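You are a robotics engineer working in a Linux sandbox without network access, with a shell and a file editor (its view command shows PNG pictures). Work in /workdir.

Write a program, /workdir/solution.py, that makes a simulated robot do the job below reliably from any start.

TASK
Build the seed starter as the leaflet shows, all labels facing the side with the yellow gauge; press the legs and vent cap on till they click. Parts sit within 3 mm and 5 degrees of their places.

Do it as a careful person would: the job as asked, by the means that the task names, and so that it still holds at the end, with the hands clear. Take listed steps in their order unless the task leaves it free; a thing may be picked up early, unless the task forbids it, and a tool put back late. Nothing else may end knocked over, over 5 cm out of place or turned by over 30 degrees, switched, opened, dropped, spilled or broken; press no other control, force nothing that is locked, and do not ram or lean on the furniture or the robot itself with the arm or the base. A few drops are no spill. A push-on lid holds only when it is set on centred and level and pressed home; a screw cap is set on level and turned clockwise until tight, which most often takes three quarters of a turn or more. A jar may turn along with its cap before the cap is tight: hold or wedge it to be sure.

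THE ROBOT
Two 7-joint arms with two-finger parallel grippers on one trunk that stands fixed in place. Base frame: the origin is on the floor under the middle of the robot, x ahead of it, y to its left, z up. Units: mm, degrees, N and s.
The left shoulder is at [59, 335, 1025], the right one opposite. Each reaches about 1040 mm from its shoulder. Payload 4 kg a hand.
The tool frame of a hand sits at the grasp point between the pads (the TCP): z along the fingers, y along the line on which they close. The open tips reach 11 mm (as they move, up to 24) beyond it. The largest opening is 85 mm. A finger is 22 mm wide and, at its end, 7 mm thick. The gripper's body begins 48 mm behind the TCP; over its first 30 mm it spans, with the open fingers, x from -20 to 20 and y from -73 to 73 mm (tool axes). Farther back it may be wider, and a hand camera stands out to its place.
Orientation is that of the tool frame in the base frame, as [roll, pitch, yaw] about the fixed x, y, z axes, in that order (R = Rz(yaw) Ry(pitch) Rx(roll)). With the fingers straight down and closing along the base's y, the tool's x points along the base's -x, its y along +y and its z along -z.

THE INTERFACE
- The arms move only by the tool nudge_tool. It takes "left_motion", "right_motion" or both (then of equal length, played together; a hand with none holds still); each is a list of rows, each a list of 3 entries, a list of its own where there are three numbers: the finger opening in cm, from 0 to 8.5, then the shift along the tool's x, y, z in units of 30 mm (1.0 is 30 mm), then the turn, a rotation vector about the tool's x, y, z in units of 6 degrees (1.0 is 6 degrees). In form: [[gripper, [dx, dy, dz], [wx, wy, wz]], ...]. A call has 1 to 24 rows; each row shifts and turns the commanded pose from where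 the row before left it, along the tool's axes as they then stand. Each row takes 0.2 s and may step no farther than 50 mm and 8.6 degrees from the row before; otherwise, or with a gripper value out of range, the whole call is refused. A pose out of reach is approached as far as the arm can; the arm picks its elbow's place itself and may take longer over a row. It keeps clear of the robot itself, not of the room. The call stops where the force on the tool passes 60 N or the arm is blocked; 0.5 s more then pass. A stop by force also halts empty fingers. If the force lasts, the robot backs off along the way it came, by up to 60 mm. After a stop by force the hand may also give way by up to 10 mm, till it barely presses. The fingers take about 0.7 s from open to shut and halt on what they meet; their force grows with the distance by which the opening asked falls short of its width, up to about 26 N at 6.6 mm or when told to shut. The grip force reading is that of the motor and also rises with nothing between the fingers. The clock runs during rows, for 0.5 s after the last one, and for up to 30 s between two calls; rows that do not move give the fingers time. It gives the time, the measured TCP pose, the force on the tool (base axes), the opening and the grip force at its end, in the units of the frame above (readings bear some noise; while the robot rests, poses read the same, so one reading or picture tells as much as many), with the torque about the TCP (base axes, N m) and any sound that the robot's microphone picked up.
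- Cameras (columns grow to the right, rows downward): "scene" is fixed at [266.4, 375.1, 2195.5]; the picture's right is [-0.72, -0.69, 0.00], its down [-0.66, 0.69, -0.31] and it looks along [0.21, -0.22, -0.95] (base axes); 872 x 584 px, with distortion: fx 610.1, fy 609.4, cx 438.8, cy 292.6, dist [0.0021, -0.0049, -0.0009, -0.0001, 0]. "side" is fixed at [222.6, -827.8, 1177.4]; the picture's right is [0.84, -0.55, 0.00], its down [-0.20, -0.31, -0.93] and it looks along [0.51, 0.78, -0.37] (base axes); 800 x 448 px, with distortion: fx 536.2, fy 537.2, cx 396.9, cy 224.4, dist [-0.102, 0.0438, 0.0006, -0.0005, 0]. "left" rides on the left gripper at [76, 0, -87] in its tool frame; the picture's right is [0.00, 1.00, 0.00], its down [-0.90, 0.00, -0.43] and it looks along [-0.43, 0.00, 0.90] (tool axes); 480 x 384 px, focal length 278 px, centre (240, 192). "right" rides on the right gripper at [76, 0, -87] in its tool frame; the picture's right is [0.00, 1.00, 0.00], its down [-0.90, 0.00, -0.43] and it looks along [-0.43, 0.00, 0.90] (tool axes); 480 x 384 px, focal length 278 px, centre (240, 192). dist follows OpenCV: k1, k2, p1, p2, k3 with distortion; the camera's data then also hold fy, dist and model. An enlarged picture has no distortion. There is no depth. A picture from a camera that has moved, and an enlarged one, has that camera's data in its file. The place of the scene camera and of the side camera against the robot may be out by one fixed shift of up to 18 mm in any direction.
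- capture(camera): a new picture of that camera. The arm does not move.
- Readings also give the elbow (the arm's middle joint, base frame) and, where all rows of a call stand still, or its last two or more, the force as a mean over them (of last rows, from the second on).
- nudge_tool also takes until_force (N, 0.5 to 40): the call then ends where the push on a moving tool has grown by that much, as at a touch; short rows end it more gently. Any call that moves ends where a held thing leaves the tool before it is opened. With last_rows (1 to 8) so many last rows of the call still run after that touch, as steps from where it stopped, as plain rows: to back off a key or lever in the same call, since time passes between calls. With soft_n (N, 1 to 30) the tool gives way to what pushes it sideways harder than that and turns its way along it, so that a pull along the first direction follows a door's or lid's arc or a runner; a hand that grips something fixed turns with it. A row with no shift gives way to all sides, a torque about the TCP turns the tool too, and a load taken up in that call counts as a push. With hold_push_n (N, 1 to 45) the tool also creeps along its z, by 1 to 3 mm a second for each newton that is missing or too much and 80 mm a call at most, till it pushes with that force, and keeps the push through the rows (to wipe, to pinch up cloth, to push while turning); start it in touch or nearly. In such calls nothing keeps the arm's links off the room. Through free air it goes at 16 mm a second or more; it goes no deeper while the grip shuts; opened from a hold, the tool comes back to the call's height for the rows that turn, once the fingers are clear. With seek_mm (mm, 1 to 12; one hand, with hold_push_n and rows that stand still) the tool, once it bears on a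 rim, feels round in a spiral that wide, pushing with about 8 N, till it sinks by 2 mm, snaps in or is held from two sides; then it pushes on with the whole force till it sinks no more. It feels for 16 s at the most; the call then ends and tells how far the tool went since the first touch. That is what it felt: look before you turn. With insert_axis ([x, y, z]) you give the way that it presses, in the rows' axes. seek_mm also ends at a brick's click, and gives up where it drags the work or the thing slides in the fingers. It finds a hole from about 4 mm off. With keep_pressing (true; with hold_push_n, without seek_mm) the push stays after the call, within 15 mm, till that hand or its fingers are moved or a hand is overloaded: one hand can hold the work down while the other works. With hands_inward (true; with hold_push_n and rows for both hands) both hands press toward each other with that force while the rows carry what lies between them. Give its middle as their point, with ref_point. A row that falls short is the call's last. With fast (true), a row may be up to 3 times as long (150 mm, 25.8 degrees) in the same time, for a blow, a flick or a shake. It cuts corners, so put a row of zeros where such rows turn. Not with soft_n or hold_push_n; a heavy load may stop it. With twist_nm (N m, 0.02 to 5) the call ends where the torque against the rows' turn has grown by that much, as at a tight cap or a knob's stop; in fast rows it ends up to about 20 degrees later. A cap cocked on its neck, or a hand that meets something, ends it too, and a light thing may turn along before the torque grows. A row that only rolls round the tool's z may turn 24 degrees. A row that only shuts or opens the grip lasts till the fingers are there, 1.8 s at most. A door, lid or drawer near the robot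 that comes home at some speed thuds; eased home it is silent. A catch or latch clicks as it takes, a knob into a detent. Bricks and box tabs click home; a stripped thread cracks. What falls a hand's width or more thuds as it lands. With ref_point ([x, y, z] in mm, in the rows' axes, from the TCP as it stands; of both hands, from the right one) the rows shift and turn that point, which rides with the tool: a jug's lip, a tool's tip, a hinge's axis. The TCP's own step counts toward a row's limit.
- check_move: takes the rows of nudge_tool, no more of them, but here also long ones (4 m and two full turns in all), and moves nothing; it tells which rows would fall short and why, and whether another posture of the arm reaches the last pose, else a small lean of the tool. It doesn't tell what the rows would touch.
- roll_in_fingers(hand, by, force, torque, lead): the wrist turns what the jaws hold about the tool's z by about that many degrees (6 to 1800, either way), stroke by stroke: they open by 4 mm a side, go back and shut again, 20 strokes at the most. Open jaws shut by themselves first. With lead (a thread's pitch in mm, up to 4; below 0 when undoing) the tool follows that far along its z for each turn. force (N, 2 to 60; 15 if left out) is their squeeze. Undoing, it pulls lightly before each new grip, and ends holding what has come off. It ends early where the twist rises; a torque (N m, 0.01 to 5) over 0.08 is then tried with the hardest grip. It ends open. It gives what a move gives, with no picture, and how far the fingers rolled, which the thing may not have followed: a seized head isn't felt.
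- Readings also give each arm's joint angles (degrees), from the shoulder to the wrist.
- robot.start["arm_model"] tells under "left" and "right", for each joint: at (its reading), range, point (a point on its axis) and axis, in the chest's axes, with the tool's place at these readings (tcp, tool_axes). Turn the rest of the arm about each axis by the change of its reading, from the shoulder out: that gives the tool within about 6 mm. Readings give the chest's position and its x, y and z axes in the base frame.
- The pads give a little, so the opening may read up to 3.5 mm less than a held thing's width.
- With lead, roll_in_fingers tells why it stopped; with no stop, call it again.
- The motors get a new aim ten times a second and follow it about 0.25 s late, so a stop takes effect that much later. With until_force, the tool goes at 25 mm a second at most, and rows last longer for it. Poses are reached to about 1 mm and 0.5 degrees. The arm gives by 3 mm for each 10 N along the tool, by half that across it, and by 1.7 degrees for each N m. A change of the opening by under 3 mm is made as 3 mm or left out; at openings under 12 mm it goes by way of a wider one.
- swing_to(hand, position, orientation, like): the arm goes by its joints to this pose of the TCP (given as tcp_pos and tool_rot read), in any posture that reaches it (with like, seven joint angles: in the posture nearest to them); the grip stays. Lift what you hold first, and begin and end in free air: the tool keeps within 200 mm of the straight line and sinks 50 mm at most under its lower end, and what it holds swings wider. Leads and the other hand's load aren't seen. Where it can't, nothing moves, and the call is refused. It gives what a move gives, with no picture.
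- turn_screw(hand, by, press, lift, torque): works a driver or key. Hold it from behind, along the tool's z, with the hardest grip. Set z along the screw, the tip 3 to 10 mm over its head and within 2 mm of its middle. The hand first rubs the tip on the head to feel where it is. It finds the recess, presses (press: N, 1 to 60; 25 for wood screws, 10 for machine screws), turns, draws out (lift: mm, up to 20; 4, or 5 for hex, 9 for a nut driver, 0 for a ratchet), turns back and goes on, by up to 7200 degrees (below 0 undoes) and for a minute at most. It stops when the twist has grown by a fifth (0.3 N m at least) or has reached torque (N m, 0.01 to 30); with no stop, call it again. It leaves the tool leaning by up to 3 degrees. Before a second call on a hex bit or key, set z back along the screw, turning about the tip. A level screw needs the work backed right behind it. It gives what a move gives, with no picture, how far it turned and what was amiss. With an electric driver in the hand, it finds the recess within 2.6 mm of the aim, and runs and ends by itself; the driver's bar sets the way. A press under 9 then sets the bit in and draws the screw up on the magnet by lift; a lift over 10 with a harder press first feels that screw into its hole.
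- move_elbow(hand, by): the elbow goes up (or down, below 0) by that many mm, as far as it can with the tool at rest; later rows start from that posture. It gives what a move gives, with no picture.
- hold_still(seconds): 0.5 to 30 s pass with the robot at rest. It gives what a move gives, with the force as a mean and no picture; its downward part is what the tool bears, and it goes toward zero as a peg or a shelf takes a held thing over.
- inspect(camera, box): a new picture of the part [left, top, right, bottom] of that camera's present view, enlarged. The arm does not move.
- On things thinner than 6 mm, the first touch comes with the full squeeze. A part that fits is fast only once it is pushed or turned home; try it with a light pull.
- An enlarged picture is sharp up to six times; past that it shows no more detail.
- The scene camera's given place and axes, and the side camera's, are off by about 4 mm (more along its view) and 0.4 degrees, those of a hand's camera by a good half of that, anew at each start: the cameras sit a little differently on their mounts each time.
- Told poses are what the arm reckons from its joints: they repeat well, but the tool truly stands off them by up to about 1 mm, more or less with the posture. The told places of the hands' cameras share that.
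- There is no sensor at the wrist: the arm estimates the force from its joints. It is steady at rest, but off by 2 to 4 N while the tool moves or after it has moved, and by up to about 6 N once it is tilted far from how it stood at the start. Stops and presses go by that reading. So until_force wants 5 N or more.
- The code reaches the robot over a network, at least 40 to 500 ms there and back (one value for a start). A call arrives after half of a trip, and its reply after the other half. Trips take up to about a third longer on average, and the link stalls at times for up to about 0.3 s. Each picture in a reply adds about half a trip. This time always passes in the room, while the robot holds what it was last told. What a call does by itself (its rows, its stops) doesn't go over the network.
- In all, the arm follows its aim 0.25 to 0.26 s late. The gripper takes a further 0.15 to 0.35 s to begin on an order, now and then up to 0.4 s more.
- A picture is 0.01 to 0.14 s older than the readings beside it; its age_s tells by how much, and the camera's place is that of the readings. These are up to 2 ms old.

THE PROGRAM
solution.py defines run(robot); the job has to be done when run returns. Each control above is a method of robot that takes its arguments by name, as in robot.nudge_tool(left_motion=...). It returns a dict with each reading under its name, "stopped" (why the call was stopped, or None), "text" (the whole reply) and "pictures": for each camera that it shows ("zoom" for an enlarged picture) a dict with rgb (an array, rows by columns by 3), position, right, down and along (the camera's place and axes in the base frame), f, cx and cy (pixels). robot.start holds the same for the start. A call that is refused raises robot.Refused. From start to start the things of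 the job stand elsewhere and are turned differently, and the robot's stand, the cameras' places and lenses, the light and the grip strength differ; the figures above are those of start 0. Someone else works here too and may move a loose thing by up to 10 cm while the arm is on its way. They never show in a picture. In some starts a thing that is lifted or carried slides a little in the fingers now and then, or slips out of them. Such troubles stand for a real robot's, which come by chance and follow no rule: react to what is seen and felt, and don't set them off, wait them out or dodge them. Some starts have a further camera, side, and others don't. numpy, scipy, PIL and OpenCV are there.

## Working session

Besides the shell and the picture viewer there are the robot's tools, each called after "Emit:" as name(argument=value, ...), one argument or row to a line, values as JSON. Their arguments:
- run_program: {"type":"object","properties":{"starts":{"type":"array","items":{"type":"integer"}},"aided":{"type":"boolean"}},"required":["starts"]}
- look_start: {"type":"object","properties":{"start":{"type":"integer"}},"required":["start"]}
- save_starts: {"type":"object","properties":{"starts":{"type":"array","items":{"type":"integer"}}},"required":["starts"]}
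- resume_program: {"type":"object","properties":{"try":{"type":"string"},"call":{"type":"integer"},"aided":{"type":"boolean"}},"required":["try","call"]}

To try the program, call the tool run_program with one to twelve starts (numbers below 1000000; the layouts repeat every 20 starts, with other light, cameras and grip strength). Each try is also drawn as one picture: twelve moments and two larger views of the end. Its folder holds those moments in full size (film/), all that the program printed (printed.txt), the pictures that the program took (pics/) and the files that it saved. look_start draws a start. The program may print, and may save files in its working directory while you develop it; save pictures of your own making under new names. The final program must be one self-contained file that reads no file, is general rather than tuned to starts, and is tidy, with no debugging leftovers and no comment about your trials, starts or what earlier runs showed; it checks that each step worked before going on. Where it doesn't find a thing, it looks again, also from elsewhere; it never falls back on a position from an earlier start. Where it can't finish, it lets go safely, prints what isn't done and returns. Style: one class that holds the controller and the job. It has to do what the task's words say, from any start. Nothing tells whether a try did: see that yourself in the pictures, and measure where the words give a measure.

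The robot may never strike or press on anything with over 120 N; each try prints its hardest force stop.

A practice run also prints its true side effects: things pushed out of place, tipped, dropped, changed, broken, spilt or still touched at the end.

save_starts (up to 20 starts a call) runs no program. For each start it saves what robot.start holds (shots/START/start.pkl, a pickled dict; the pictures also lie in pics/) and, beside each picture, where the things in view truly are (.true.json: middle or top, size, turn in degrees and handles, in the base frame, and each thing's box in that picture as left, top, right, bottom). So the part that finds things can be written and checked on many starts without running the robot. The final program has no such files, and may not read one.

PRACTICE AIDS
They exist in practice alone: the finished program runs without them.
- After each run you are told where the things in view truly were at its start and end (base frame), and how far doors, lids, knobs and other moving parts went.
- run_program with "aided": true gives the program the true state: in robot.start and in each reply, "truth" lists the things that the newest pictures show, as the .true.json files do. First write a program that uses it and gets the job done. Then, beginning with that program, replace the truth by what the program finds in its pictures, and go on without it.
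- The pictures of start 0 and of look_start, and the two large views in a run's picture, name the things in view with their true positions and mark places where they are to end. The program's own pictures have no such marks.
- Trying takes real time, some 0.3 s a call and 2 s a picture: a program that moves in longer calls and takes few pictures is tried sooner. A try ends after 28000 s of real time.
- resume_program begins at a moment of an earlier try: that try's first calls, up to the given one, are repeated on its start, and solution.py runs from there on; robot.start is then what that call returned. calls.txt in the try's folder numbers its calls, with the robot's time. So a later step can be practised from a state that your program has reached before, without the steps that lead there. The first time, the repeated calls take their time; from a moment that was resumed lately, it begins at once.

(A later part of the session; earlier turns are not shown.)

```bash
cd /workdir && wc -l src/*.py && cat src/10_head.py src/20_parts.py src/30_class.py
```

```text
   126 src/10_head.py
   285 src/20_parts.py
   237 src/30_class.py
   269 src/40_vision.py
   253 src/45_survey.py
   199 src/47_strays.py
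   256 src/50_plan.py
   405 src/60_skills.py
  2030 total
"""Builds the seed starter of the leaflet: legs, deck, pots, labels, dome and vent cap.

Lengths are in mm and angles in degrees.  A pose is a 4 x 4 matrix in the robot's base frame.
Every part has its origin in the middle of its foot, z up and its long side along y, so that all
seats share the orientation of the tray, whose gauge lies towards -x.
"""
from functools import lru_cache
from itertools import product
from types import SimpleNamespace as Record

import cv2
import numpy as np
from scipy.optimize import least_squares
from scipy.spatial import ConvexHull
from scipy.spatial.transform import Rotation

# ---------------------------------------------------------------------------------- geometry


def pose_at(position=(0, 0, 0), turn=(0, 0, 0)):
    """Pose from a position and a rotation vector."""
    pose = np.eye(4)
    pose[:3, :3] = Rotation.from_rotvec(np.asarray(turn, float), degrees=True).as_matrix()
    pose[:3, 3] = position
    return pose


def upright(position, yaw=0.0):
    return pose_at(position, (0, 0, yaw))


def side_frame(height, side):
    """At a height on a part's axis, with x along that axis and z towards one of its sides."""
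    return upright((0, 0, height), side + 180) @ pose_at(turn=(0, -90, 0))


def lying(middle, yaw, length, side=180):
    """Pose of a part that lies with its z axis along `yaw` and one of its sides up."""
    return upright(middle, yaw) @ inverse(side_frame(length / 2, side))


def tool_pose(position, heading, lean=0.0):
    """Fingers down with the camera towards `heading`; the tips swing that way by `lean`."""
    return upright(position, heading) @ pose_at(turn=(0, -lean, 0)) @ pose_at(turn=(180, 0, 0))


def shifted(pose, shift):
    moved = pose.copy()
    moved[:3, 3] += shift
    return moved


def raised(pose, height):
    return shifted(pose, (0, 0, height))


def inverse(pose):
    return np.linalg.inv(pose)


def carried(pose, points):
    return np.asarray(points, float) @ pose[:3, :3].T + pose[:3, 3]


def turn_of(pose):
    return Rotation.from_matrix(pose[:3, :3]).as_rotvec(degrees=True)


def azimuth(vector):
    return np.degrees(np.arctan2(vector[..., 1], vector[..., 0]))


def tilt_of(pose):
    return np.degrees(np.arccos(np.clip(pose[2, 2], -1, 1)))


def wrapped(angle):
    return (angle + 180) % 360 - 180


def unit(vectors):
    return vectors / (np.linalg.norm(vectors, axis=-1, keepdims=True) + 1e-9)


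def crossing(boxes, eye, rays):
    """How far along each ray it first enters one of the boxes; infinite if it misses them."""
    rays = rays[..., None, :] + 1e-9
    ends = [(boxes[:, :3] - eye) / rays, (boxes[:, 3:] - eye) / rays]
    enter, leave = np.minimum(*ends).max(-1), np.maximum(*ends).min(-1)
    return np.where((enter < leave) & (leave > 0), enter, np.inf).min(-1)


def ring(radius, z, centre=(0, 0)):
    angle = np.linspace(0, 2 * np.pi, 36, endpoint=False)
    return np.c_[centre[0] + radius * np.cos(angle), centre[1] + radius * np.sin(angle),
                 np.full(36, float(z))]


def oblong(half_x, half_y, z, corner=0.1, centre=(0, 0)):
    angle = np.radians(np.add.outer([0, 90, 180, 270], [0, 30, 60, 90]))
    x = np.c_[[1, -1, -1, 1]] * (half_x - corner) + corner * np.cos(angle)
    y = np.c_[[1, 1, -1, -1]] * (half_y - corner) + corner * np.sin(angle)
    return np.c_[centre[0] + x.ravel(), centre[1] + y.ravel(), np.full(16, float(z))]


def box(half_x, half_y, bottom, top, centre=(0, 0)):
    return [centre[0] - half_x, centre[1] - half_y, bottom,
            centre[0] + half_x, centre[1] + half_y, top]


def walls(half_x, half_y, thickness, bottom, top):
    half = thickness / 2
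    return ([box(half, half_y, bottom, top, (side * (half_x - half), 0)) for side in (-1, 1)]
            + [box(half_x, half, bottom, top, (0, side * (half_y - half))) for side in (-1, 1)])


def skin(boxes, spacing):
    """Points on the faces of boxes."""
    points = []
    for low, high in np.reshape(boxes, (-1, 2, 3)):
        counts = np.ceil((high - low) / spacing).astype(int) + 1
        grid = np.stack(np.meshgrid(*map(np.linspace, low, high, counts)), -1).reshape(-1, 3)
        points.append(grid[((grid == low) | (grid == high)).any(1)])
    return np.vstack(points)


# ----------------------------------------------------------------------------------- the kit

# Weights on the logarithms of red, green and blue that rise by 1 or more on entering a thing.
BLUISH = (-5, -5, 10)
WHITISH = (-3.5, -3.5, 10)
GREENISH = (-5, 5, 0)
REDDISH = (5, -5, 0)
YELLOWISH = (0, 5, -5)
WOODEN = (4, 0, -4)
GLASSY = (-20, 0, 20)
SLATY = (0, -7, 7)
LIGHT = (1.5, 1.5, 1.5)
DARK = (-1.5, -1.5, -1.5)

PEG_PLACES = list(product((50, -50), (-102, 102)))
POT_PLACES = list(product((36, -36), (60, 0, -60)))     # the back row, then the front row
LABEL_ORDER = ("red label", "yellow label", "blue label")
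RACK_PLACES = (-95, -57, -19, 19, 57, 95)
TRAY_FLOOR, DECK_LEVEL, DECK_PLATE, RACK_FLOOR = 4.0, 44.0, 5.5, 6.0
SLOT_FLOOR, CHIMNEY_TOP, LEG_HOLD, LABEL_HOLD = 28.0, 109.0, 24.0, 56.0
# How far above its seat a part may first touch what takes it.
ENTRY = {"leg": 9, "deck": 10, "pot": 46, "dome": 62, "cap": 13, **dict.fromkeys(LABEL_ORDER, 33)}
# How far short of its seat a part may come to rest and still be in.
SLACK = {"leg": 4.5, "deck": 4, "pot": 8, "dome": 4, "cap": 6.5, **dict.fromkeys(LABEL_ORDER, 16)}
CAP_LEVEL = 96.0
SLENDER = ("leg", *LABEL_ORDER)
# Parts that click, with the height at which finger tips can bear on them and the opening for it.
CLICKING = {"leg": (40, 10), "cap": (16, 0)}
CONVINCING = {"dome": 0.3, "rack": 0.4, "pot": 0.45}


def spread_of(kind):
    """How far a first sighting may be out, in three shifts and three turns."""
    if kind in LABEL_ORDER:
        return 2, 2, 0.5, 1.5, 2, 2
    return {"deck": (5, 5, 2, 4, 4, 3), "dome": (10, 10, 0.7, 0.2, 0.2, 4),
            "pot": (5, 5, 0.7, 0.3, 0.3, 8),
            "leg": (4, 4, 0.5, 0.5, 0.5, 8)}.get(kind, (5, 5, 0.7, 0.3, 0.3, 3))


def edge(rings, tints, within=(), beyond=(), facing=0):
    """A convex piece whose outline shows, inside and outside those of its sister pieces."""
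    return Record(points=np.vstack(rings), tints=np.array(tints, np.float32).T,
                  within=within, beyond=beyond, facing=facing)


def shape(edges, boxes, turns=2):
    """`turns` is the order of the symmetry about z, 0 for a round part."""
    boxes = np.array(boxes, float)
    return Record(edges=edges, boxes=boxes, turns=turns,
                  points=np.vstack([piece.points for piece in edges]),
                  corners=np.array([skin([each], 500) for each in boxes]), skin=skin(boxes, 14),
                  height=boxes[:, 5].max())


def deck_edges():
    edges = [edge([oblong(79, 120, 0), oblong(79, 120, 12)], [BLUISH, SLATY])]
    through = -np.array([BLUISH, SLATY])
    for place in POT_PLACES:
        first = len(edges)
        edges += [edge([oblong(24, 24, 2, centre=place)], through, within=[first + 1]),
                  edge([oblong(24, 24, 4.5, centre=place)], through, within=[first])]
    return edges


def peg_edge(place):
    return edge([ring(4, 4.5, place), ring(4, 11.6, place), ring(2.85, 13.6, place)], [REDDISH])


def label_shape(tints):
    plate = [oblong(1.1, half, z) for half, z in ((2.5, 0), (9, 10), (9, 77), (6, 80))]
    return shape([edge(plate, tints)], [box(1.1, 9, 0, 80)])


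SHAPES = {
    "tray": shape(
        [edge([oblong(97.2, 137.2, 30, 8), oblong(90, 130, 1, 8)], [GREENISH])]
        + [peg_edge(place) for place in PEG_PLACES],
        walls(97.2, 137.2, 4, 0, 30) + [box(93, 133, 0, 3), box(5, 22, 0, 30, (-100, 0))]
        + [box(halves[0], halves[1], 0, 12, (x * centre[0], y * centre[1]))
           for x, y in product((-1, 1), repeat=2)
           for halves, centre in (((8, 26), (102, 124)), ((26, 8), (84, 142)))]),
    "peg": shape([peg_edge((0, 0))], [box(4, 4, 0, 13)], 0),
    "leg": shape(
        [edge([ring(8, 0), ring(8, 40)], [WHITISH, REDDISH], beyond=[1]),
         edge([ring(4, 40), ring(4, 46.8), ring(2.25, 50)], [WHITISH, REDDISH], beyond=[0]),
         edge([ring(2.25, 50)], 2 * np.array([LIGHT, DARK]), within=[0], facing=1),
         edge([ring(4, 40), ring(4, 46.8)], 2 * np.array([LIGHT, DARK]), within=[0], facing=1)],
        [box(8, 8, 0, 40), box(4, 4, 40, 50)], 0),
    "deck": shape(
        deck_edges(),
        walls(79.5, 120.5, 2.5, 0, 13) + [box(12, 120, 0, DECK_PLATE)]
        + [box(9, 120, 0, DECK_PLATE, (x, 0)) for x in (-69, 69)]
        + [box(79, half, 0, DECK_PLATE, (0, side * y))
           for side in (-1, 1) for half, y in ((6, 30), (18, 102))]),
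    "pins": shape([edge([ring(2.4, 10, place)], 2 * np.array([LIGHT])) for place in PEG_PLACES],
                  [box(54, 106, 0, 10)]),
    "pot": shape(
        [edge([oblong(19.2, 19.2, 0, 3.5), oblong(25, 25, 61, 3.5)], [REDDISH]),
         edge([oblong(23.7, 23.7, 61, 2.3)], [(-3, 0, 0)], facing=1),
         edge([oblong(1.6, 9.5, 56)], [DARK], facing=1)],
        [box(22, 22, 0, 30), box(25, 25, 30, 61)]),
    "red label": label_shape([REDDISH]),
    "yellow label": label_shape([YELLOWISH]),
    "blue label": label_shape([BLUISH]),
    "dome": shape(
        [edge([oblong(75, 116, 0, 4), oblong(60.3, 102, 81.3, 5.4)], [GLASSY], beyond=[1]),
         edge([ring(15, 82.7), ring(15, 106.3), ring(13.6, 107.5)], [(20, -20, 0), LIGHT]),
         edge([ring(10.9, 107.5)], [DARK], facing=1),
         edge([oblong(60.3, 102, 81.3, 5.4)], [GLASSY], beyond=[1], facing=1)],
        [box(75, 116, 0, 30), box(70, 111, 30, 60), box(64, 106, 60, 85),
         box(15, 15, 85, CHIMNEY_TOP)]),
    "cap": shape(
        [edge([ring(19, 0), ring(19, 14), ring(17, 16)], [GREENISH])], [box(19, 19, 0, 16)], 0),
    "rack": shape(
        [edge([oblong(19, 113, 0), oblong(19, 113, 31.5)], [WOODEN])]
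        + [edge([oblong(3.4, 11.7, 31.5, centre=(0, y))], [DARK], facing=1) for y in RACK_PLACES],
        [box(19, 113, 0, 30)]),
    "block": shape(
        [edge([oblong(18, 80, 0), oblong(18, 80, 14.5)], [WOODEN])]
        + [edge([ring(8.5, 14.5, (0, y))], [DARK], facing=1) for y in (-60, -20, 20, 60)],
        [box(18, 80, 0, 14.5)]),
    # The wide open pads in the tool's frame; the boxes are the fingers behind them.
    "pads": shape(
        [edge([oblong(half, 3.2, z, centre=(0, y))
               for half, z in ((8.3, 10.9), (11.2, 6.9), (11.2, -26))], [DARK, REDDISH, BLUISH])
         for y in (-46, 46)], [box(12, 4, -40, -1, (0, y)) for y in (-51, 51)]),
}


def part(kind, pose, loose=True, exact=False, slot=None, stray=False, score=1.0):
    """A known thing; `slot` is its place in the rack and a `stray` was found out of its order."""
    return Record(kind=kind, pose=pose, loose=loose, exact=exact, slot=slot, stray=stray,
                  score=score)


def middle_of(thing):
    return carried(thing.pose, (0, 0, SHAPES[thing.kind].height / 2))


# Red against green, blue against both, and lightness, all relative to the table; with spreads.
MATERIALS = {
    "table": ((0.02, -0.03, -0.15), (0.06, 0.07, 0.45)),
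    "wood": ((0.19, -0.29, -0.35), (0.06, 0.08, 0.35)),
    "clay": ((0.44, -0.35, -0.7), (0.08, 0.08, 0.4)),
    "soil": ((0.22, -0.15, -0.95), (0.05, 0.05, 0.3)),
    "green": ((-0.41, 0.11, -0.75), (0.1, 0.06, 0.4)),
    "slate": ((-0.08, 0.25, -0.85), (0.05, 0.06, 0.25)),
    "white": ((-0.05, 0.15, 0.1), (0.04, 0.045, 0.35)),
    "red": ((0.72, -0.48, -0.73), (0.12, 0.08, 0.35)),
    "yellow": ((0.15, -1.0, -0.48), (0.08, 0.2, 0.35)),
    "blue": ((-0.3, 0.57, -0.39), (0.1, 0.1, 0.35)),
}
MADE_OF = {"tray": "green", "cap": "green", "deck": "slate", "pot": "clay", "rack": "wood",
           "block": "wood", "leg": "white", "peg": "white", "dome": "white",
           **{kind: kind.split()[0] for kind in LABEL_ORDER}}
COUNTS = {"tray": 1, "deck": 1, "dome": 1, "block": 1, "rack": 1, "pot": 6, "cap": 1, "leg": 4,
          **dict.fromkeys(LABEL_ORDER, 2)}


@lru_cache(maxsize=None)
def patches(kind):
    """Equal patches on a part's hull: places about its middle, normals and materials."""
    model, chance = SHAPES[kind], np.random.default_rng(0)
    hull = ConvexHull(model.points)
    corners = model.points[hull.simplices]
    areas = np.linalg.norm(np.cross(*np.moveaxis(corners[:, 1:] - corners[:, :1], 1, 0)), axis=1)
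    faces = chance.choice(len(areas), 4000, p=areas / areas.sum())
    points = (corners[faces] * chance.dirichlet((1, 1, 1), 4000)[..., None]).sum(1)
    solid = ((points[:, None, :2] > model.boxes[:, :2] - 1)
             & (points[:, None, :2] < model.boxes[:, 3:5] + 1)).all(-1).any(1)
    chosen, apart = [], np.where(solid, np.inf, 0)
    for _ in range(160):
        chosen.append(apart.argmax())
        spot = np.c_[points, 4 * hull.equations[faces, :3]]
        apart = np.minimum(apart, np.linalg.norm(spot - spot[chosen[-1]], axis=1))
    normals = hull.equations[faces[chosen], :3]
    return Record(points=points[chosen] - (0, 0, model.height / 2), normals=normals,
                  soil=((kind == "pot") & (normals[:, 2] > 0.9)).astype(int))


def sight(colour, heights, plan, holes=(), period=180, least=0.55, sure=0.5):
    """How a loose thing shows from above: `colour` tests tints relative to the table's."""
    return Record(colour=colour, heights=heights, plan=plan, holes=holes,
                  period=period, least=least, sure=sure)


def is_green(red, blue, light):
    return red < -0.25


def is_wood(red, blue, light):
    return (blue < -0.15) & (red > 0.07) & (light > -0.85)


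def is_glassy(red, blue, light):
    return (blue - red > 0.06) & (red < -0.015) & (red > -0.2) & (light > -0.5)


SIGHTS = {
    "tray": sight(is_green, (0, 28), [oblong(93, 133, 0)]),
    "deck": sight(lambda red, blue, light: (blue > 0.1) & (light < -0.6) & (red > -0.25),
                  (16,), [oblong(79, 120, 0)], [oblong(23, 23, 0, centre=at) for at in POT_PLACES]),
    "dome": sight(is_glassy, (15, 85), [oblong(62, 103, 0)], least=0.35, sure=0.2),
    "block": sight(is_wood, (0, 14), [oblong(18, 80, 0)], least=0.4, sure=0.55),
    "rack": sight(is_wood, (0, 32), [oblong(18, 111, 0)], least=0.4, sure=0.3),
    "pot": sight(lambda red, blue, light: (red > 0.12) & (light < -0.55),
                 (0, 30, 61), [oblong(21, 21, 0)], period=90, sure=0.35),
    "cap": sight(is_green, (0, 16), [ring(18, 0)], period=1, sure=0.6),
    "leg": sight(lambda red, blue, light: (blue > 0.05) & (abs(red) < 0.15) & (light > -0.6),
                 (8,), [oblong(8, 20, 0, centre=(0, -5)), oblong(4, 5, 0, centre=(0, 20))],
                 period=360, least=0.4, sure=0.66),
}

# --------------------------------------------------------------------------------- the robot

HANDS = {"left": 1, "right": -1}
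UPPER_ARM, FOREARM, HAND_LENGTH = 420.8, 314.4, 309.6
CAMERA_MOUNT = pose_at((75.85, 0, -87.2), (0, -25.47, 0)) @ pose_at(turn=(0, 0, 90))
LONGEST_SPAN = 728.0
TABLE_GUESS = 740.0
CELL, GRID = 5.0, 360
UP = np.array([0, 0, 1.0])
LEANS = (-45, -30, -15, 0, 10, 20, 30, 38, 45)


def cells(points):
    """Columns and rows of points in a plan of the table."""
    return np.clip(points[:, :2] / CELL + (0, GRID / 2), 0, GRID - 1).round().astype(np.int32)


def other_hand(hand):
    return "left" if hand == "right" else "right"


def tip_reach(opening):
    """How far the finger tips stand out past the tool point."""
    return np.sqrt(57.15 ** 2 - (opening / 2 - 4.9) ** 2) - 32.3


def finger_boxes(opening):
    gap, tip = opening / 2, tip_reach(opening)
    return np.array([box(half_x, wide / 2, tip - back, tip - front, (0, side * (gap + wide / 2)))
                     for side in (-1, 1)
                     for half_x, wide, front, back in ((11, 7, 0, 7), (11, 13, 7, 37),
                                                       (18, 21, 35, 50), (18, 37, 41, 58))])


def body_boxes(opening):
    tip = tip_reach(opening)
    return np.array([box(20, 56 + opening / 4, tip - 72, tip - 56),
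                     box(20, 64 + opening / 7, -102, tip - 72), box(40, 40, -230, -85),
                     box(10, 18, -130, -78, (-48, 0)), box(31, 16, -130, -80, (69, 0)),
                     box(22, 46, -175, -125, (60, 0))])


def hand_screens(tool, opening):
    """The parts of a hand that show in its own camera."""
    palm = body_boxes(opening)[:2]
    palm[0, 5] = -48
    return [(tool, finger_boxes(opening)), (tool, palm)]


@lru_cache(maxsize=None)
def hand_points(opening):
    """Points on the fingers and on the rest of the hand."""
    fingers = finger_boxes(opening)
    slim = fingers[:, 3] < 15
    return skin(fingers[slim], 3.5), skin(np.vstack([fingers[~slim], body_boxes(opening)]), 12)


def grasp(point, heading, lean, width, cost=0.0, frame=np.eye(4), flat=False):
    """Pads whose lowest corners are level with a point and that cover the line above it.

    On a `flat` thing they go on down from there till they touch what it lies on.
    """
    side = np.sign(lean) or 1
    back = side * 11 * max(1 - abs(lean) / 45, 0)
    corner = carried(upright(point, heading), (-back, 0, 0))
    tool = tool_pose(corner, heading, lean) @ pose_at((side * 11, 0, -tip_reach(width)))
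    return Record(tool=frame @ tool, width=width, lean=lean, flat=flat,
                  pivot=frame @ upright(np.add(point, (0, 0, 0 if flat else 8)), heading),
                  cost=cost + (lean / (40 if lean > 0 else 20)) ** 2)


class SeedStarterBuilder:
    """The controller of both arms and the job that they do."""

    def __init__(self, robot):
        self.robot = robot
        self.readings = robot.start
        self.sounds = ""
        self.table = TABLE_GUESS
        self.camera_error = {camera: np.eye(4) for camera in ("scene", *HANDS)}
        self.shoulder = {hand: np.add(robot.start["chest position"],
                                      robot.start["arm_model"][hand]["point"][0]) * (1, 1, 0)
                         + (0, 0, robot.start["chest position"][2]) for hand in HANDS}
        self.offset = {}
        self.lens = {hand: self.unpack(robot.start["pictures"][hand], hand) for hand in HANDS}
        self.aim = {hand: self.tool(hand) for hand in HANDS}
        self.grip = dict.fromkeys(HANDS, 85.0)
        self.load = dict.fromkeys(HANDS)
        self.parked = dict.fromkeys(HANDS, False)
        self.tray = None
        self.things = []
        self.shunned = []
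        self.barred = []
        self.trail = {}
        self.white = {}
        self.steps = []
        self.chance = np.random.default_rng(0)

    @staticmethod
    def require(success, what):
        if not success:
            raise RuntimeError(what)

    # ------------------------------------------------------------------------------- the arms

    def command(self, control, **arguments):
        self.readings = getattr(self.robot, control)(**arguments)
        self.sounds += str(self.readings.get("heard", ""))
        return not self.readings["stopped"]

    def tool(self, hand):
        """The measured pose of a hand."""
        pose = pose_at(self.readings[hand + "_tcp_pos"])
        pose[:3, :3] = Rotation.from_euler("xyz", self.readings[hand + "_tool_rot"],
                                           degrees=True).as_matrix()
        return pose

    def opening(self, hand):
        return float(np.clip(self.readings[hand + "_grip_width"], 0, 85))

    def force(self, hand):
        return np.array(self.readings[hand + "_ft_force"], float)

    def follow(self, hand, poses, **options):
        """Sends a hand through poses, one a row; False if it was stopped."""
        for first in range(0, len(poses), 24):
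            rows = []
            for pose in poses[first:first + 24]:
                step = inverse(self.aim[hand]) @ pose
                rows.append([self.grip[hand] / 10, (step[:3, 3] / 30).tolist(),
                             (turn_of(step) / 6).tolist()])
                self.aim[hand] = pose
            self.parked[hand] = False
            if not self.command("nudge_tool", **{hand + "_motion": rows}, **options):
                self.aim[hand] = self.tool(hand)
                return False
        return True

    def set_grip(self, hand, opening):
        self.grip[hand] = min(opening, 85.0)
        self.follow(hand, [self.aim[hand]])

    def open_wide(self, hand):
        if self.opening(hand) < 80:
            self.set_grip(hand, 85)

    def wrist(self, hand, tool):
        """From the shoulder to the wrist."""
        return tool[..., :3, 3] - HAND_LENGTH * tool[..., :3, 2] - self.shoulder[hand]

    def heading(self, hand, tool):
        """The camera's side, counted on from the arm's own direction as the wrist turns it."""
        arm = azimuth(self.wrist(hand, tool))
        return arm + wrapped(azimuth(tool[..., :3, 1]) + 90 - arm)

    def within_reach(self, hand, tool):
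        """The pose, drawn level towards the shoulder as far as the arm needs."""
        wrist = self.wrist(hand, tool)
        level = np.hypot(*wrist[:2])
        most = np.sqrt(max(LONGEST_SPAN ** 2 - wrist[2] ** 2, 1))
        return shifted(tool, np.r_[wrist[:2], 0] * min(most / level - 1, 0))

    def way(self, hand, start, end, pace=42.0):
        """Poses from start to end, easing in and out and turning the way the wrist allows."""
        headings = [self.heading(hand, pose) for pose in (start, end)]
        first, last = (upright((0, 0, 0), -heading) @ pose
                       for heading, pose in zip(headings, (start, end)))
        swing = turn_of(inverse(first) @ last)
        turn = abs(headings[1] - headings[0]) + np.linalg.norm(swing)
        length = np.linalg.norm(end[:3, 3] - start[:3, 3])
        if length < 0.01 and turn < 0.01:
            return []
        count = int(np.ceil(1.5 * max((length + 1.5 * turn) / pace, turn / 8)))
        poses = []
        for share in np.arange(1, count + 1) / count:
            share = share * share * (3 - 2 * share)
            pose = (upright((0, 0, 0), headings[0] + share * (headings[1] - headings[0]))
                    @ first @ pose_at(turn=share * swing))
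            pose[:3, 3] = start[:3, 3] + share * (end[:3, 3] - start[:3, 3])
            poses.append(self.within_reach(hand, pose))
        return poses

    def glide(self, hand, *stations, lead=(), pace=42.0):
        """Moves through free air by straight stretches and makes up for what the arm lags."""
        poses, last = list(lead), [self.aim[hand], *lead][-1]
        for station in stations:
            station = self.within_reach(hand, station)
            poses += self.way(hand, last, station, pace)
            last = station
        if not self.follow(hand, poses):
            return False
        for _ in range(2):
            miss = inverse(self.tool(hand)) @ last
            if np.linalg.norm(miss[:3, 3]) < 1.5 and np.linalg.norm(turn_of(miss)) < 0.8:
                return True
            self.aim[hand] = self.tool(hand)
            if not self.follow(hand, self.way(hand, self.aim[hand], last, pace)):
                return False
        return np.linalg.norm(self.tool(hand)[:3, 3] - last[:3, 3]) < 4

    def bulk(self, hand):
        """Points on a hand and its load, in the tool's frame."""
        load = self.load[hand]
        if not load:
            return np.vstack(hand_points(round(self.grip[hand])))
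        return np.vstack([*hand_points(round(load.width)),
                          carried(load.hold, SHAPES[load.thing.kind].skin)])

    def lowest(self, hand, tool):
        return carried(tool, self.bulk(hand))[:, 2].min()

    def relief(self):
        """Heights over the bench in cells, with the leaflet and all things somewhat widened."""
        heights = np.full((GRID, GRID), self.table + 12, np.float32)
        boxes = [corners for thing in self.standing()
                 for corners in carried(thing.pose, SHAPES[thing.kind].corners)]
        for corners in sorted(boxes, key=lambda corners: corners[:, 2].max()):
            cv2.fillConvexPoly(heights, cv2.convexHull(cells(corners)),
                               max(float(corners[:, 2].max()), self.table + 12))
        (left, near), (_, far) = cells(self.tray.pose[:3, 3] + [(150, -240, 0), (0, 240, 0)])
        slope = self.table + np.minimum(1.2 * CELL * np.arange(GRID - left), 230)
        heights[near:far, left:] = np.maximum(heights[near:far, left:], slope)
        return cv2.dilate(heights, cv2.getStructuringElement(cv2.MORPH_ELLIPSE, (9, 9)))

    def headroom(self, hand, tools):
        """For each pose, the least height of the tool at which hand and load pass over all."""
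        relief, bulk = self.relief(), self.bulk(hand)
        points = [carried(tool, bulk) for tool in tools]
        return np.array([tool[2, 3] + 15 + (relief[tuple(cells(each).T[::-1])] - each[:, 2]).max()
                         for tool, each in zip(tools, points)])

    def above_all(self, hand, tool):
        """The pose, raised till the hand and its load clear the highest thing on the table."""
        tops = [carried(thing.pose, SHAPES[thing.kind].points)[:, 2].max()
                for thing in self.standing()]
        clear = max([self.table + CHIMNEY_TOP, *tops]) + 22
        return raised(tool, max(clear - self.lowest(hand, tool), 0))

    def aloft(self, hand, tool):
        """The pose at travelling height; a load goes no higher than it has to."""
        if not self.load[hand]:
            return self.above_all(hand, tool)
        return raised(tool, max(self.headroom(hand, [tool])[0] - tool[2, 3], 0))

    def carry(self, hand, goal):
        """Takes the load to a goal by the lowest of a few bows, away from the table's edge."""
        start = self.aim[hand]
        line = [start] + self.way(hand, start, goal, 30)
        run = (goal - start)[:3, 3] * (1, 1, 0)
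        share = np.linspace(0, 1, len(line))
        share = share * share * (3 - 2 * share)
        apart = abs(np.subtract.outer(*[np.arange(len(line))] * 2))
        bows = []
        for bend in (0, -0.5, 0.5, -1, 1):
            poses = [shifted(pose, bend * each * (1 - each) * np.cross(run, (0, 0, 1)))
                     for pose, each in zip(line, share)]
            needs = self.headroom(hand, poses)
            needs[[0, -1]] = np.maximum(needs[[0, -1]], (start[2, 3], goal[2, 3]))
            levels = (needs - 16 * np.maximum(apart - 1, 0)).max(1)
            poses = [self.within_reach(hand, raised(pose, level - pose[2, 3]))
                     for pose, level in zip(poses, levels)]
            brink = np.maximum(self.tray.pose[0, 3] - 110 - np.array(poses)[:, 0, 3], 0)
            strain = np.minimum(self.strain(hand, np.array(poses)), 30)
            bows.append((np.mean(levels + brink / 2 + strain) + 4 * abs(bend), len(bows), poses))
        poses = min(bows)[2]
        return self.glide(hand, goal, lead=self.way(hand, start, poses[0], 30) + poses[1:], pace=30)

    def travel(self, hand, goal):
        """Goes up, over and down, passing in front of the leaflet behind the tray."""
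        ends = [self.above_all(hand, self.aim[hand]), self.above_all(hand, goal)]
        level = max(ends[0][2, 3], ends[1][2, 3])
        detour = []
        if self.tray and abs(ends[0][1, 3] - ends[1][1, 3]) > 120:
            back = self.tray.pose[0, 3] + 80
            detour = [shifted(end, (back - end[0, 3], 0, 0)) for end in ends if end[0, 3] > back]
        if np.linalg.norm(turn_of(inverse(ends[0]) @ ends[1])) > 20 and not self.parked[hand]:
            ends, detour = ([raised(each, level - each[2, 3]) for each in poses]
                            for poses in (ends, detour))
        return self.glide(hand, ends[0], *detour, ends[1], goal)

    def feel_down(self, hand, goal, step=1.5, up=UP):
        """Goes down to a goal in short steps till something is touched; returns the way left."""
        self.aim[hand] = self.tool(hand)
        height = (self.aim[hand] - goal)[:3, 3] @ up
        heights = np.linspace(height, 0, max(int(np.ceil(height / step)), 1) + 1)
        self.follow(hand, [shifted(goal, each * up) for each in heights[1:]], until_force=6.0)
        return (self.tool(hand) - goal)[:3, 3] @ up

    def park(self, hand):
        """Takes an arm aside, out of the other's way and the scene camera's view."""
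        if self.parked[hand]:
            return
        side = HANDS[hand]
        self.glide(hand, raised(self.aloft(hand, self.aim[hand]), 50))
        goal = tool_pose(self.shoulder[hand] + (90, side * 330, 25), side * 60)
        angles = Rotation.from_matrix(goal[:3, :3]).as_euler("xyz", degrees=True)
        try:
            self.command("swing_to", hand=hand, position=goal[:3, 3].tolist(),
                         orientation=angles.tolist(), like=[-75, 10, 0, 100, 0, 70, 0])
            self.aim[hand] = self.tool(hand)
        except self.robot.Refused:
            self.glide(hand, goal)
        self.parked[hand] = True

    def give_way(self, hand):
        """Parks the other arm."""
        self.park(other_hand(hand))
```

```bash
cd /workdir && cat src/40_vision.py
```

```text
    # ------------------------------------------------------------------------------- pictures

    def unpack(self, shot, camera):
        """A picture with its camera's pose as corrected by the calibration."""
        told = np.eye(4)
        told[:3] = np.c_[shot["right"], shot["down"], shot["along"], shot["position"]]
        picture = Record(rgb=cv2.GaussianBlur(np.asarray(shot["rgb"], np.float32), (0, 0), 0.6),
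                         focal=np.array([shot["f"], shot.get("fy", shot["f"])]),
                         centre=np.array([shot["cx"], shot["cy"]]) - 0.5,
                         camera=camera, told=told, screens=[])
        if camera in HANDS:
            # The readings and the pictures tell a hand's place with a steady offset between them.
            offset = (told @ inverse(CAMERA_MOUNT) - self.tool(camera))[:3, 3]
            self.offset[camera] = 0.7 * self.offset.get(camera, offset) + 0.3 * offset
            told[:3, 3] -= self.offset[camera]
            picture.pose = told @ self.camera_error[camera]
            picture.screens = hand_screens(told @ inverse(CAMERA_MOUNT), self.opening(camera))
        else:
            picture.pose = self.camera_error[camera] @ told
        return picture

    def capture(self, camera):
        return self.unpack(self.robot.capture(camera=camera)["pictures"][camera], camera)

    def enlarge(self, camera, low, high):
        reply = self.robot.inspect(camera=camera, box=[int(round(v)) for v in (*low, *high)])
        return self.unpack(reply["pictures"]["zoom"], camera)

    def close_up(self, hand, points, margin=6.0):
        """The hand camera's picture, enlarged to the part that shows the points."""
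        view = self.view_from(hand, self.tool(hand), self.opening(hand))
        pixels, depth = self.project(view, points)
        size = np.array(view.rgb.shape[1::-1])
        pad = margin * view.focal[0] / np.median(depth)
        low, high = np.clip([pixels.min(0) - pad, pixels.max(0) + pad], 0, size)
        half = size / 2 * np.clip(((high - low) / size).max(), 1 / 6, 1)
        if half[0] > 0.45 * size[0]:
            return self.capture(hand)
        middle = np.clip((low + high) / 2, half, size - half)
        return self.enlarge(hand, middle - half, middle + half)

    def view_from(self, hand, tool, opening):
        """The geometry of the picture that a hand would take at a pose."""
        view = Record(**vars(self.lens[hand]))
        view.pose = tool @ CAMERA_MOUNT @ self.camera_error[hand]
        view.screens = hand_screens(tool, opening)
        return view

    @staticmethod
    def project(picture, points):
        seen = (points - picture.pose[:3, 3]) @ picture.pose[:3, :3]
        depth = np.maximum(seen[..., 2], 1.0)
        return seen[..., :2] / depth[..., None] * picture.focal + picture.centre, depth

    @staticmethod
    def sample(picture, pixels):
        pixels = pixels.astype(np.float32)
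        return cv2.remap(picture.rgb, pixels[..., 0], pixels[..., 1], cv2.INTER_LINEAR,
                         borderMode=cv2.BORDER_REPLICATE)

    def in_sight(self, picture, points, screens=()):
        """Which points lie in the picture and behind none of the screens' boxes."""
        pixels, _ = self.project(picture, points)
        seen = ((pixels > 3) & (pixels < np.array(picture.rgb.shape[1::-1]) - 4)).all(-1)
        for pose, boxes in list(screens) + picture.screens:
            local = inverse(pose)
            eye = carried(local, picture.pose[:3, 3])
            seen &= crossing(boxes + np.repeat((-0.8, 0.8), 3), eye,
                             carried(local, points) - eye) > 1
        return seen

    # -------------------------------------------------------------- fitting models to edges

    def outline(self, picture, kind, pose, screens=()):
        """Visible points of a thing's outlines (own frame), their normals and their pieces."""
        edges = SHAPES[kind].edges
        pixels = [self.project(picture, carried(pose, piece.points))[0] for piece in edges]
        corners = [cv2.convexHull(each.astype(np.float32), returnPoints=False)[:, 0]
                   for each in pixels]
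        eye = carried(inverse(pose), picture.pose[:3, 3])
        sides = []
        for each, index in zip(pixels, corners):
            run = each[np.roll(index, -1)] - each[index]
            length = np.linalg.norm(run, axis=1) + 1e-9
            sides.append((each[index], np.c_[run[:, 1], -run[:, 0]] / length[:, None], length))
        points, normals, pieces = [np.zeros((0, 3))], [np.zeros((0, 2))], [np.zeros(0, int)]
        for number, (piece, index) in enumerate(zip(edges, corners)):
            aloft = eye - piece.points[-1]
            if piece.facing and aloft[2] < 0.5 * np.linalg.norm(aloft):
                continue
            _, normal, length = sides[number]
            way = np.r_[0, np.cumsum(length)]
            stops = np.arange(1.0, way[-1], np.clip(way[-1] / 160, 2, 12))
            side = np.searchsorted(way, stops) - 1
            share = ((stops - way[side]) / length[side])[:, None]
            point = ((1 - share) * piece.points[index][side]
                     + share * piece.points[np.roll(index, -1)][side])
            pixel = self.project(picture, carried(pose, point))[0]
            keep = np.ones(len(point), bool)
            for other in (*piece.within, *piece.beyond):
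                start, outward, _ = sides[other]
                inside = (((pixel[:, None] - start) * outward).sum(-1) < 0).all(1)
                keep &= inside == (other in piece.within)
            points.append(point[keep])
            normals.append(normal[side][keep])
            pieces.append(np.full(keep.sum(), number))
        points, normals, pieces = np.vstack(points), np.vstack(normals), np.concatenate(pieces)
        seen = self.in_sight(picture, carried(pose, points), screens)
        return points[seen], normals[seen], pieces[seen]

    def profiles(self, picture, kind, pose, pivot, screens, reach):
        """Colours and edge strengths across the outline, and how it moves with the pose."""
        points, normals, pieces = self.outline(picture, kind, pose, screens)
        if len(points) < 4:
            return None
        world = carried(pose, points)
        pixels, depth = self.project(picture, world)
        scale = picture.focal[0] / np.median(depth)
        half = int(np.ceil(reach * scale)) + 7
        across = np.arange(-half, half + 1.0)
        line = pixels[:, None] + normals[:, None] * across[:, None]
        along = np.c_[-normals[:, 1], normals[:, 0]][:, None]
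        colours = np.mean([self.sample(picture, line + along * k) for k in (-2, -1, 0, 1, 2)], 0)
        logs = np.log(colours + 8)
        drop = np.zeros_like(logs)
        drop[:, 2:-2] = (logs[:, :-4] + logs[:, 1:-3] - logs[:, 3:-1] - logs[:, 4:]) / 2
        strength = np.zeros(drop.shape[:2])
        for number in np.unique(pieces):
            tints = SHAPES[kind].edges[number].tints
            strength[pieces == number] = (drop[pieces == number] @ tints).max(-1)
        local = carried(inverse(pivot), world)
        slopes = np.stack([
            ((self.project(picture, carried(pivot @ pose_at(step[:3], step[3:]), local))[0]
              - pixels) * normals).sum(1) for step in np.eye(6) * 0.01], 1) / 0.01
        return Record(colours=colours, strength=np.maximum(strength, 0), slopes=slopes,
                      half=half, scale=scale, pieces=pieces)

    @staticmethod
    def edge_places(cut, window):
        """Offsets of the edges next to the outline, where inner and outer colour mix evenly."""
        across = np.arange(-cut.half, cut.half + 1)
        rows = np.arange(len(cut.strength))
        nearness = np.exp(-0.5 * (across / window) ** 2) * (abs(across) <= cut.half - 4)
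        peak = (np.sqrt(cut.strength) * nearness).argmax(1)
        peak = np.clip(peak, 4, 2 * cut.half - 4)
        patch = cut.colours[rows[:, None], peak[:, None] + np.arange(-3, 4)]
        change = patch[:, 0] - patch[:, -1]
        steps = np.maximum((-np.diff(patch, axis=1) * change[:, None]).sum(-1), 0) ** 2 + 1e-6
        offsets = across[peak] + steps @ np.arange(-2.5, 3) / steps.sum(1)
        return offsets, np.clip(cut.strength[rows, peak], 0, 1)

    def fit(self, pictures, kind, guess, spread, pivot=None, screens=()):
        """The pose of a thing from its outlines, with the share of them that really show.

        `spread` tells how far the guess may be out: three shifts and three turns about the
        axes of `pivot`, which are by default the base's, through the thing's middle.
        """
        spread = np.array(spread, float)
        if pivot is None:
            pivot = upright(carried(guess, (0, 0, SHAPES[kind].height / 2)))
        hold = inverse(pivot) @ guess
        size = np.linalg.norm(carried(hold, SHAPES[kind].points), axis=1).max()
        reach = 2 * np.hypot(spread[:3].max(), size * np.radians(spread[3:].max()))
        draws = np.random.default_rng(0).normal(size=(1500, 6))
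        change, score = np.zeros(6), 0.0
        for stage, share in enumerate((1, 0.5, 0.2, 0.1, 0.05, 0, 0, 0)):
            here = pivot @ pose_at(change[:3], change[3:])
            cuts = [self.profiles(picture, kind, here @ hold, here, screens,
                                  max(reach * share, 1.5)) for picture in pictures]
            cuts = [cut for cut in cuts if cut]
            if not cuts:
                return guess, 0.0
            if stage < 3:
                trials = np.vstack([np.zeros(6), draws * spread * share])
                merit = sum(self.support(cut, trials, reach * share / 12) for cut in cuts)
                merit = merit / len(cuts) - 0.008 * (((change + trials) / spread) ** 2).sum(1)
                change = change + trials[merit.argmax()]
                continue
            found = [self.edge_places(cut, max(reach * share, 0.5) * cut.scale + 1.5)
                     for cut in cuts]
            offsets, weights = (np.concatenate(each) for each in zip(*found))
            slopes = np.vstack([cut.slopes for cut in cuts])
            noise = np.concatenate([np.full(len(cut.slopes), 0.4 + 0.08 * cut.scale)
                                    for cut in cuts])
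            step = np.zeros(6)
            for slack in (4, 2, 1, 1):
                miss = (offsets - slopes @ step) / noise
                trust = 0.25 * weights ** 2 / (1 + (miss / slack) ** 2) / noise ** 2
                step = np.linalg.solve(slopes.T * trust @ slopes + np.diag(spread ** -2.0),
                                       slopes.T * trust @ offsets - change / spread ** 2)
            change = change + step
            score = ((weights > 0.3) & (abs(miss) < 2.5)).sum() / max(len(miss), 25)
        return pivot @ pose_at(change[:3], change[3:]) @ hold, float(score)

    @staticmethod
    def support(cut, trials, blur):
        """Mean edge strength under the outline for each trial change of the pose."""
        width = 2 * int(blur * cut.scale) + 1
        strength = cv2.dilate(np.tanh(cut.strength).astype(np.float32), np.ones((1, width)))
        strength = cv2.blur(strength, (width, 1))
        index = np.clip(np.rint(cut.slopes @ trials.T).astype(int) + cut.half, 0, 2 * cut.half)
        return np.take_along_axis(strength, index, 1).mean(0)

    # --------------------------------------------------------------------- finding loose things

    def top_view(self, pictures, area, height):
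        """The pictures laid out on a level plane, at 2 mm a cell; NaN where none shows it."""
        grid = np.stack(np.meshgrid(np.arange(area[0], area[2], 2.0),
                                    np.arange(area[1], area[3], 2.0), [height]), -1)[:, :, 0]
        colours = np.full(grid.shape, np.nan, np.float32)
        for picture in pictures:
            pixels, depth = self.project(picture, grid)
            seen = ((pixels > 1) & (pixels < np.array(picture.rgb.shape[1::-1]) - 2)).all(-1)
            blur = picture.focal[0] / np.median(depth) * 0.8
            smooth = Record(rgb=cv2.GaussianBlur(picture.rgb, (0, 0), blur))
            colours[seen] = self.sample(smooth, pixels)[seen]
        return np.log(colours + 8)

    @staticmethod
    def table_colour(logs):
        """The commonest light colour of a top view."""
        logs = logs[np.isfinite(logs[..., 0])]
        light = logs.mean(1)
        return np.median(logs[light > np.percentile(light, 70) - 0.25], axis=0)

    def spot(self, pictures, area, kinds):
        """Likely poses of things of these kinds in an area of the table, best first."""
        views = {height: self.top_view(pictures, area, self.table + height)
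                 for height in {0}.union(*(SIGHTS[kind].heights for kind in kinds))}
        if np.isfinite(views[0]).sum() < 3000:
            return {kind: [] for kind in kinds}
        table = self.table_colour(views[0])
        spots = {}
        for kind in kinds:
            mask = np.ones(views[0].shape[:2], np.float32)
            for height in SIGHTS[kind].heights:
                red, green, blue = np.moveaxis(views[height] - table, -1, 0)
                mask *= SIGHTS[kind].colour(red - green, blue - (red + green) / 2,
                                            (red + green + blue) / 3)
            spots[kind] = [(area[0] + 2 * column, area[1] + 2 * row, yaw)
                           for row, column, yaw in self.matches(mask, kind)]
        return spots

    @staticmethod
    def matches(mask, kind):
        """Cells and yaws at which a thing's plan fills the mask and its surroundings do not."""
        look = SIGHTS[kind]
        radius = max(np.linalg.norm(plan, axis=1).max() for plan in look.plan)
        half = int(radius / 2) + 6
        yaws = np.arange(0, look.period, 6 if radius > 60 else 15)
        best, best_yaw = np.full(mask.shape, -1, np.float32), np.zeros(mask.shape)
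        for yaw in yaws:
            stencil = np.zeros((2 * half + 1, 2 * half + 1), np.float32)
            for plans, value in ((look.plan, 1), (look.holes, 0)):
                for plan in plans:
                    corners = (carried(upright((0, 0, 0), yaw), plan)[:, :2] / 2 + half) * 16
                    cv2.fillConvexPoly(stencil, corners.astype(np.int32), value, shift=4)
            around = (cv2.dilate(stencil, np.ones((9, 9))) - cv2.dilate(stencil, np.ones((3, 3))))
            match = cv2.filter2D(mask, -1, stencil / stencil.sum() - 0.8 * around / around.sum(),
                                 borderType=cv2.BORDER_CONSTANT)
            best_yaw[match > best] = yaw
            best = np.maximum(best, match)
        found = []
        while best.max() > look.least and len(found) < COUNTS[kind] + 3:
            row, column = np.unravel_index(best.argmax(), best.shape)
            found.append((row, column, best_yaw[row, column]))
            cv2.circle(best, (int(column), int(row)), int(radius * 0.35), -1, -1)
        return found
```

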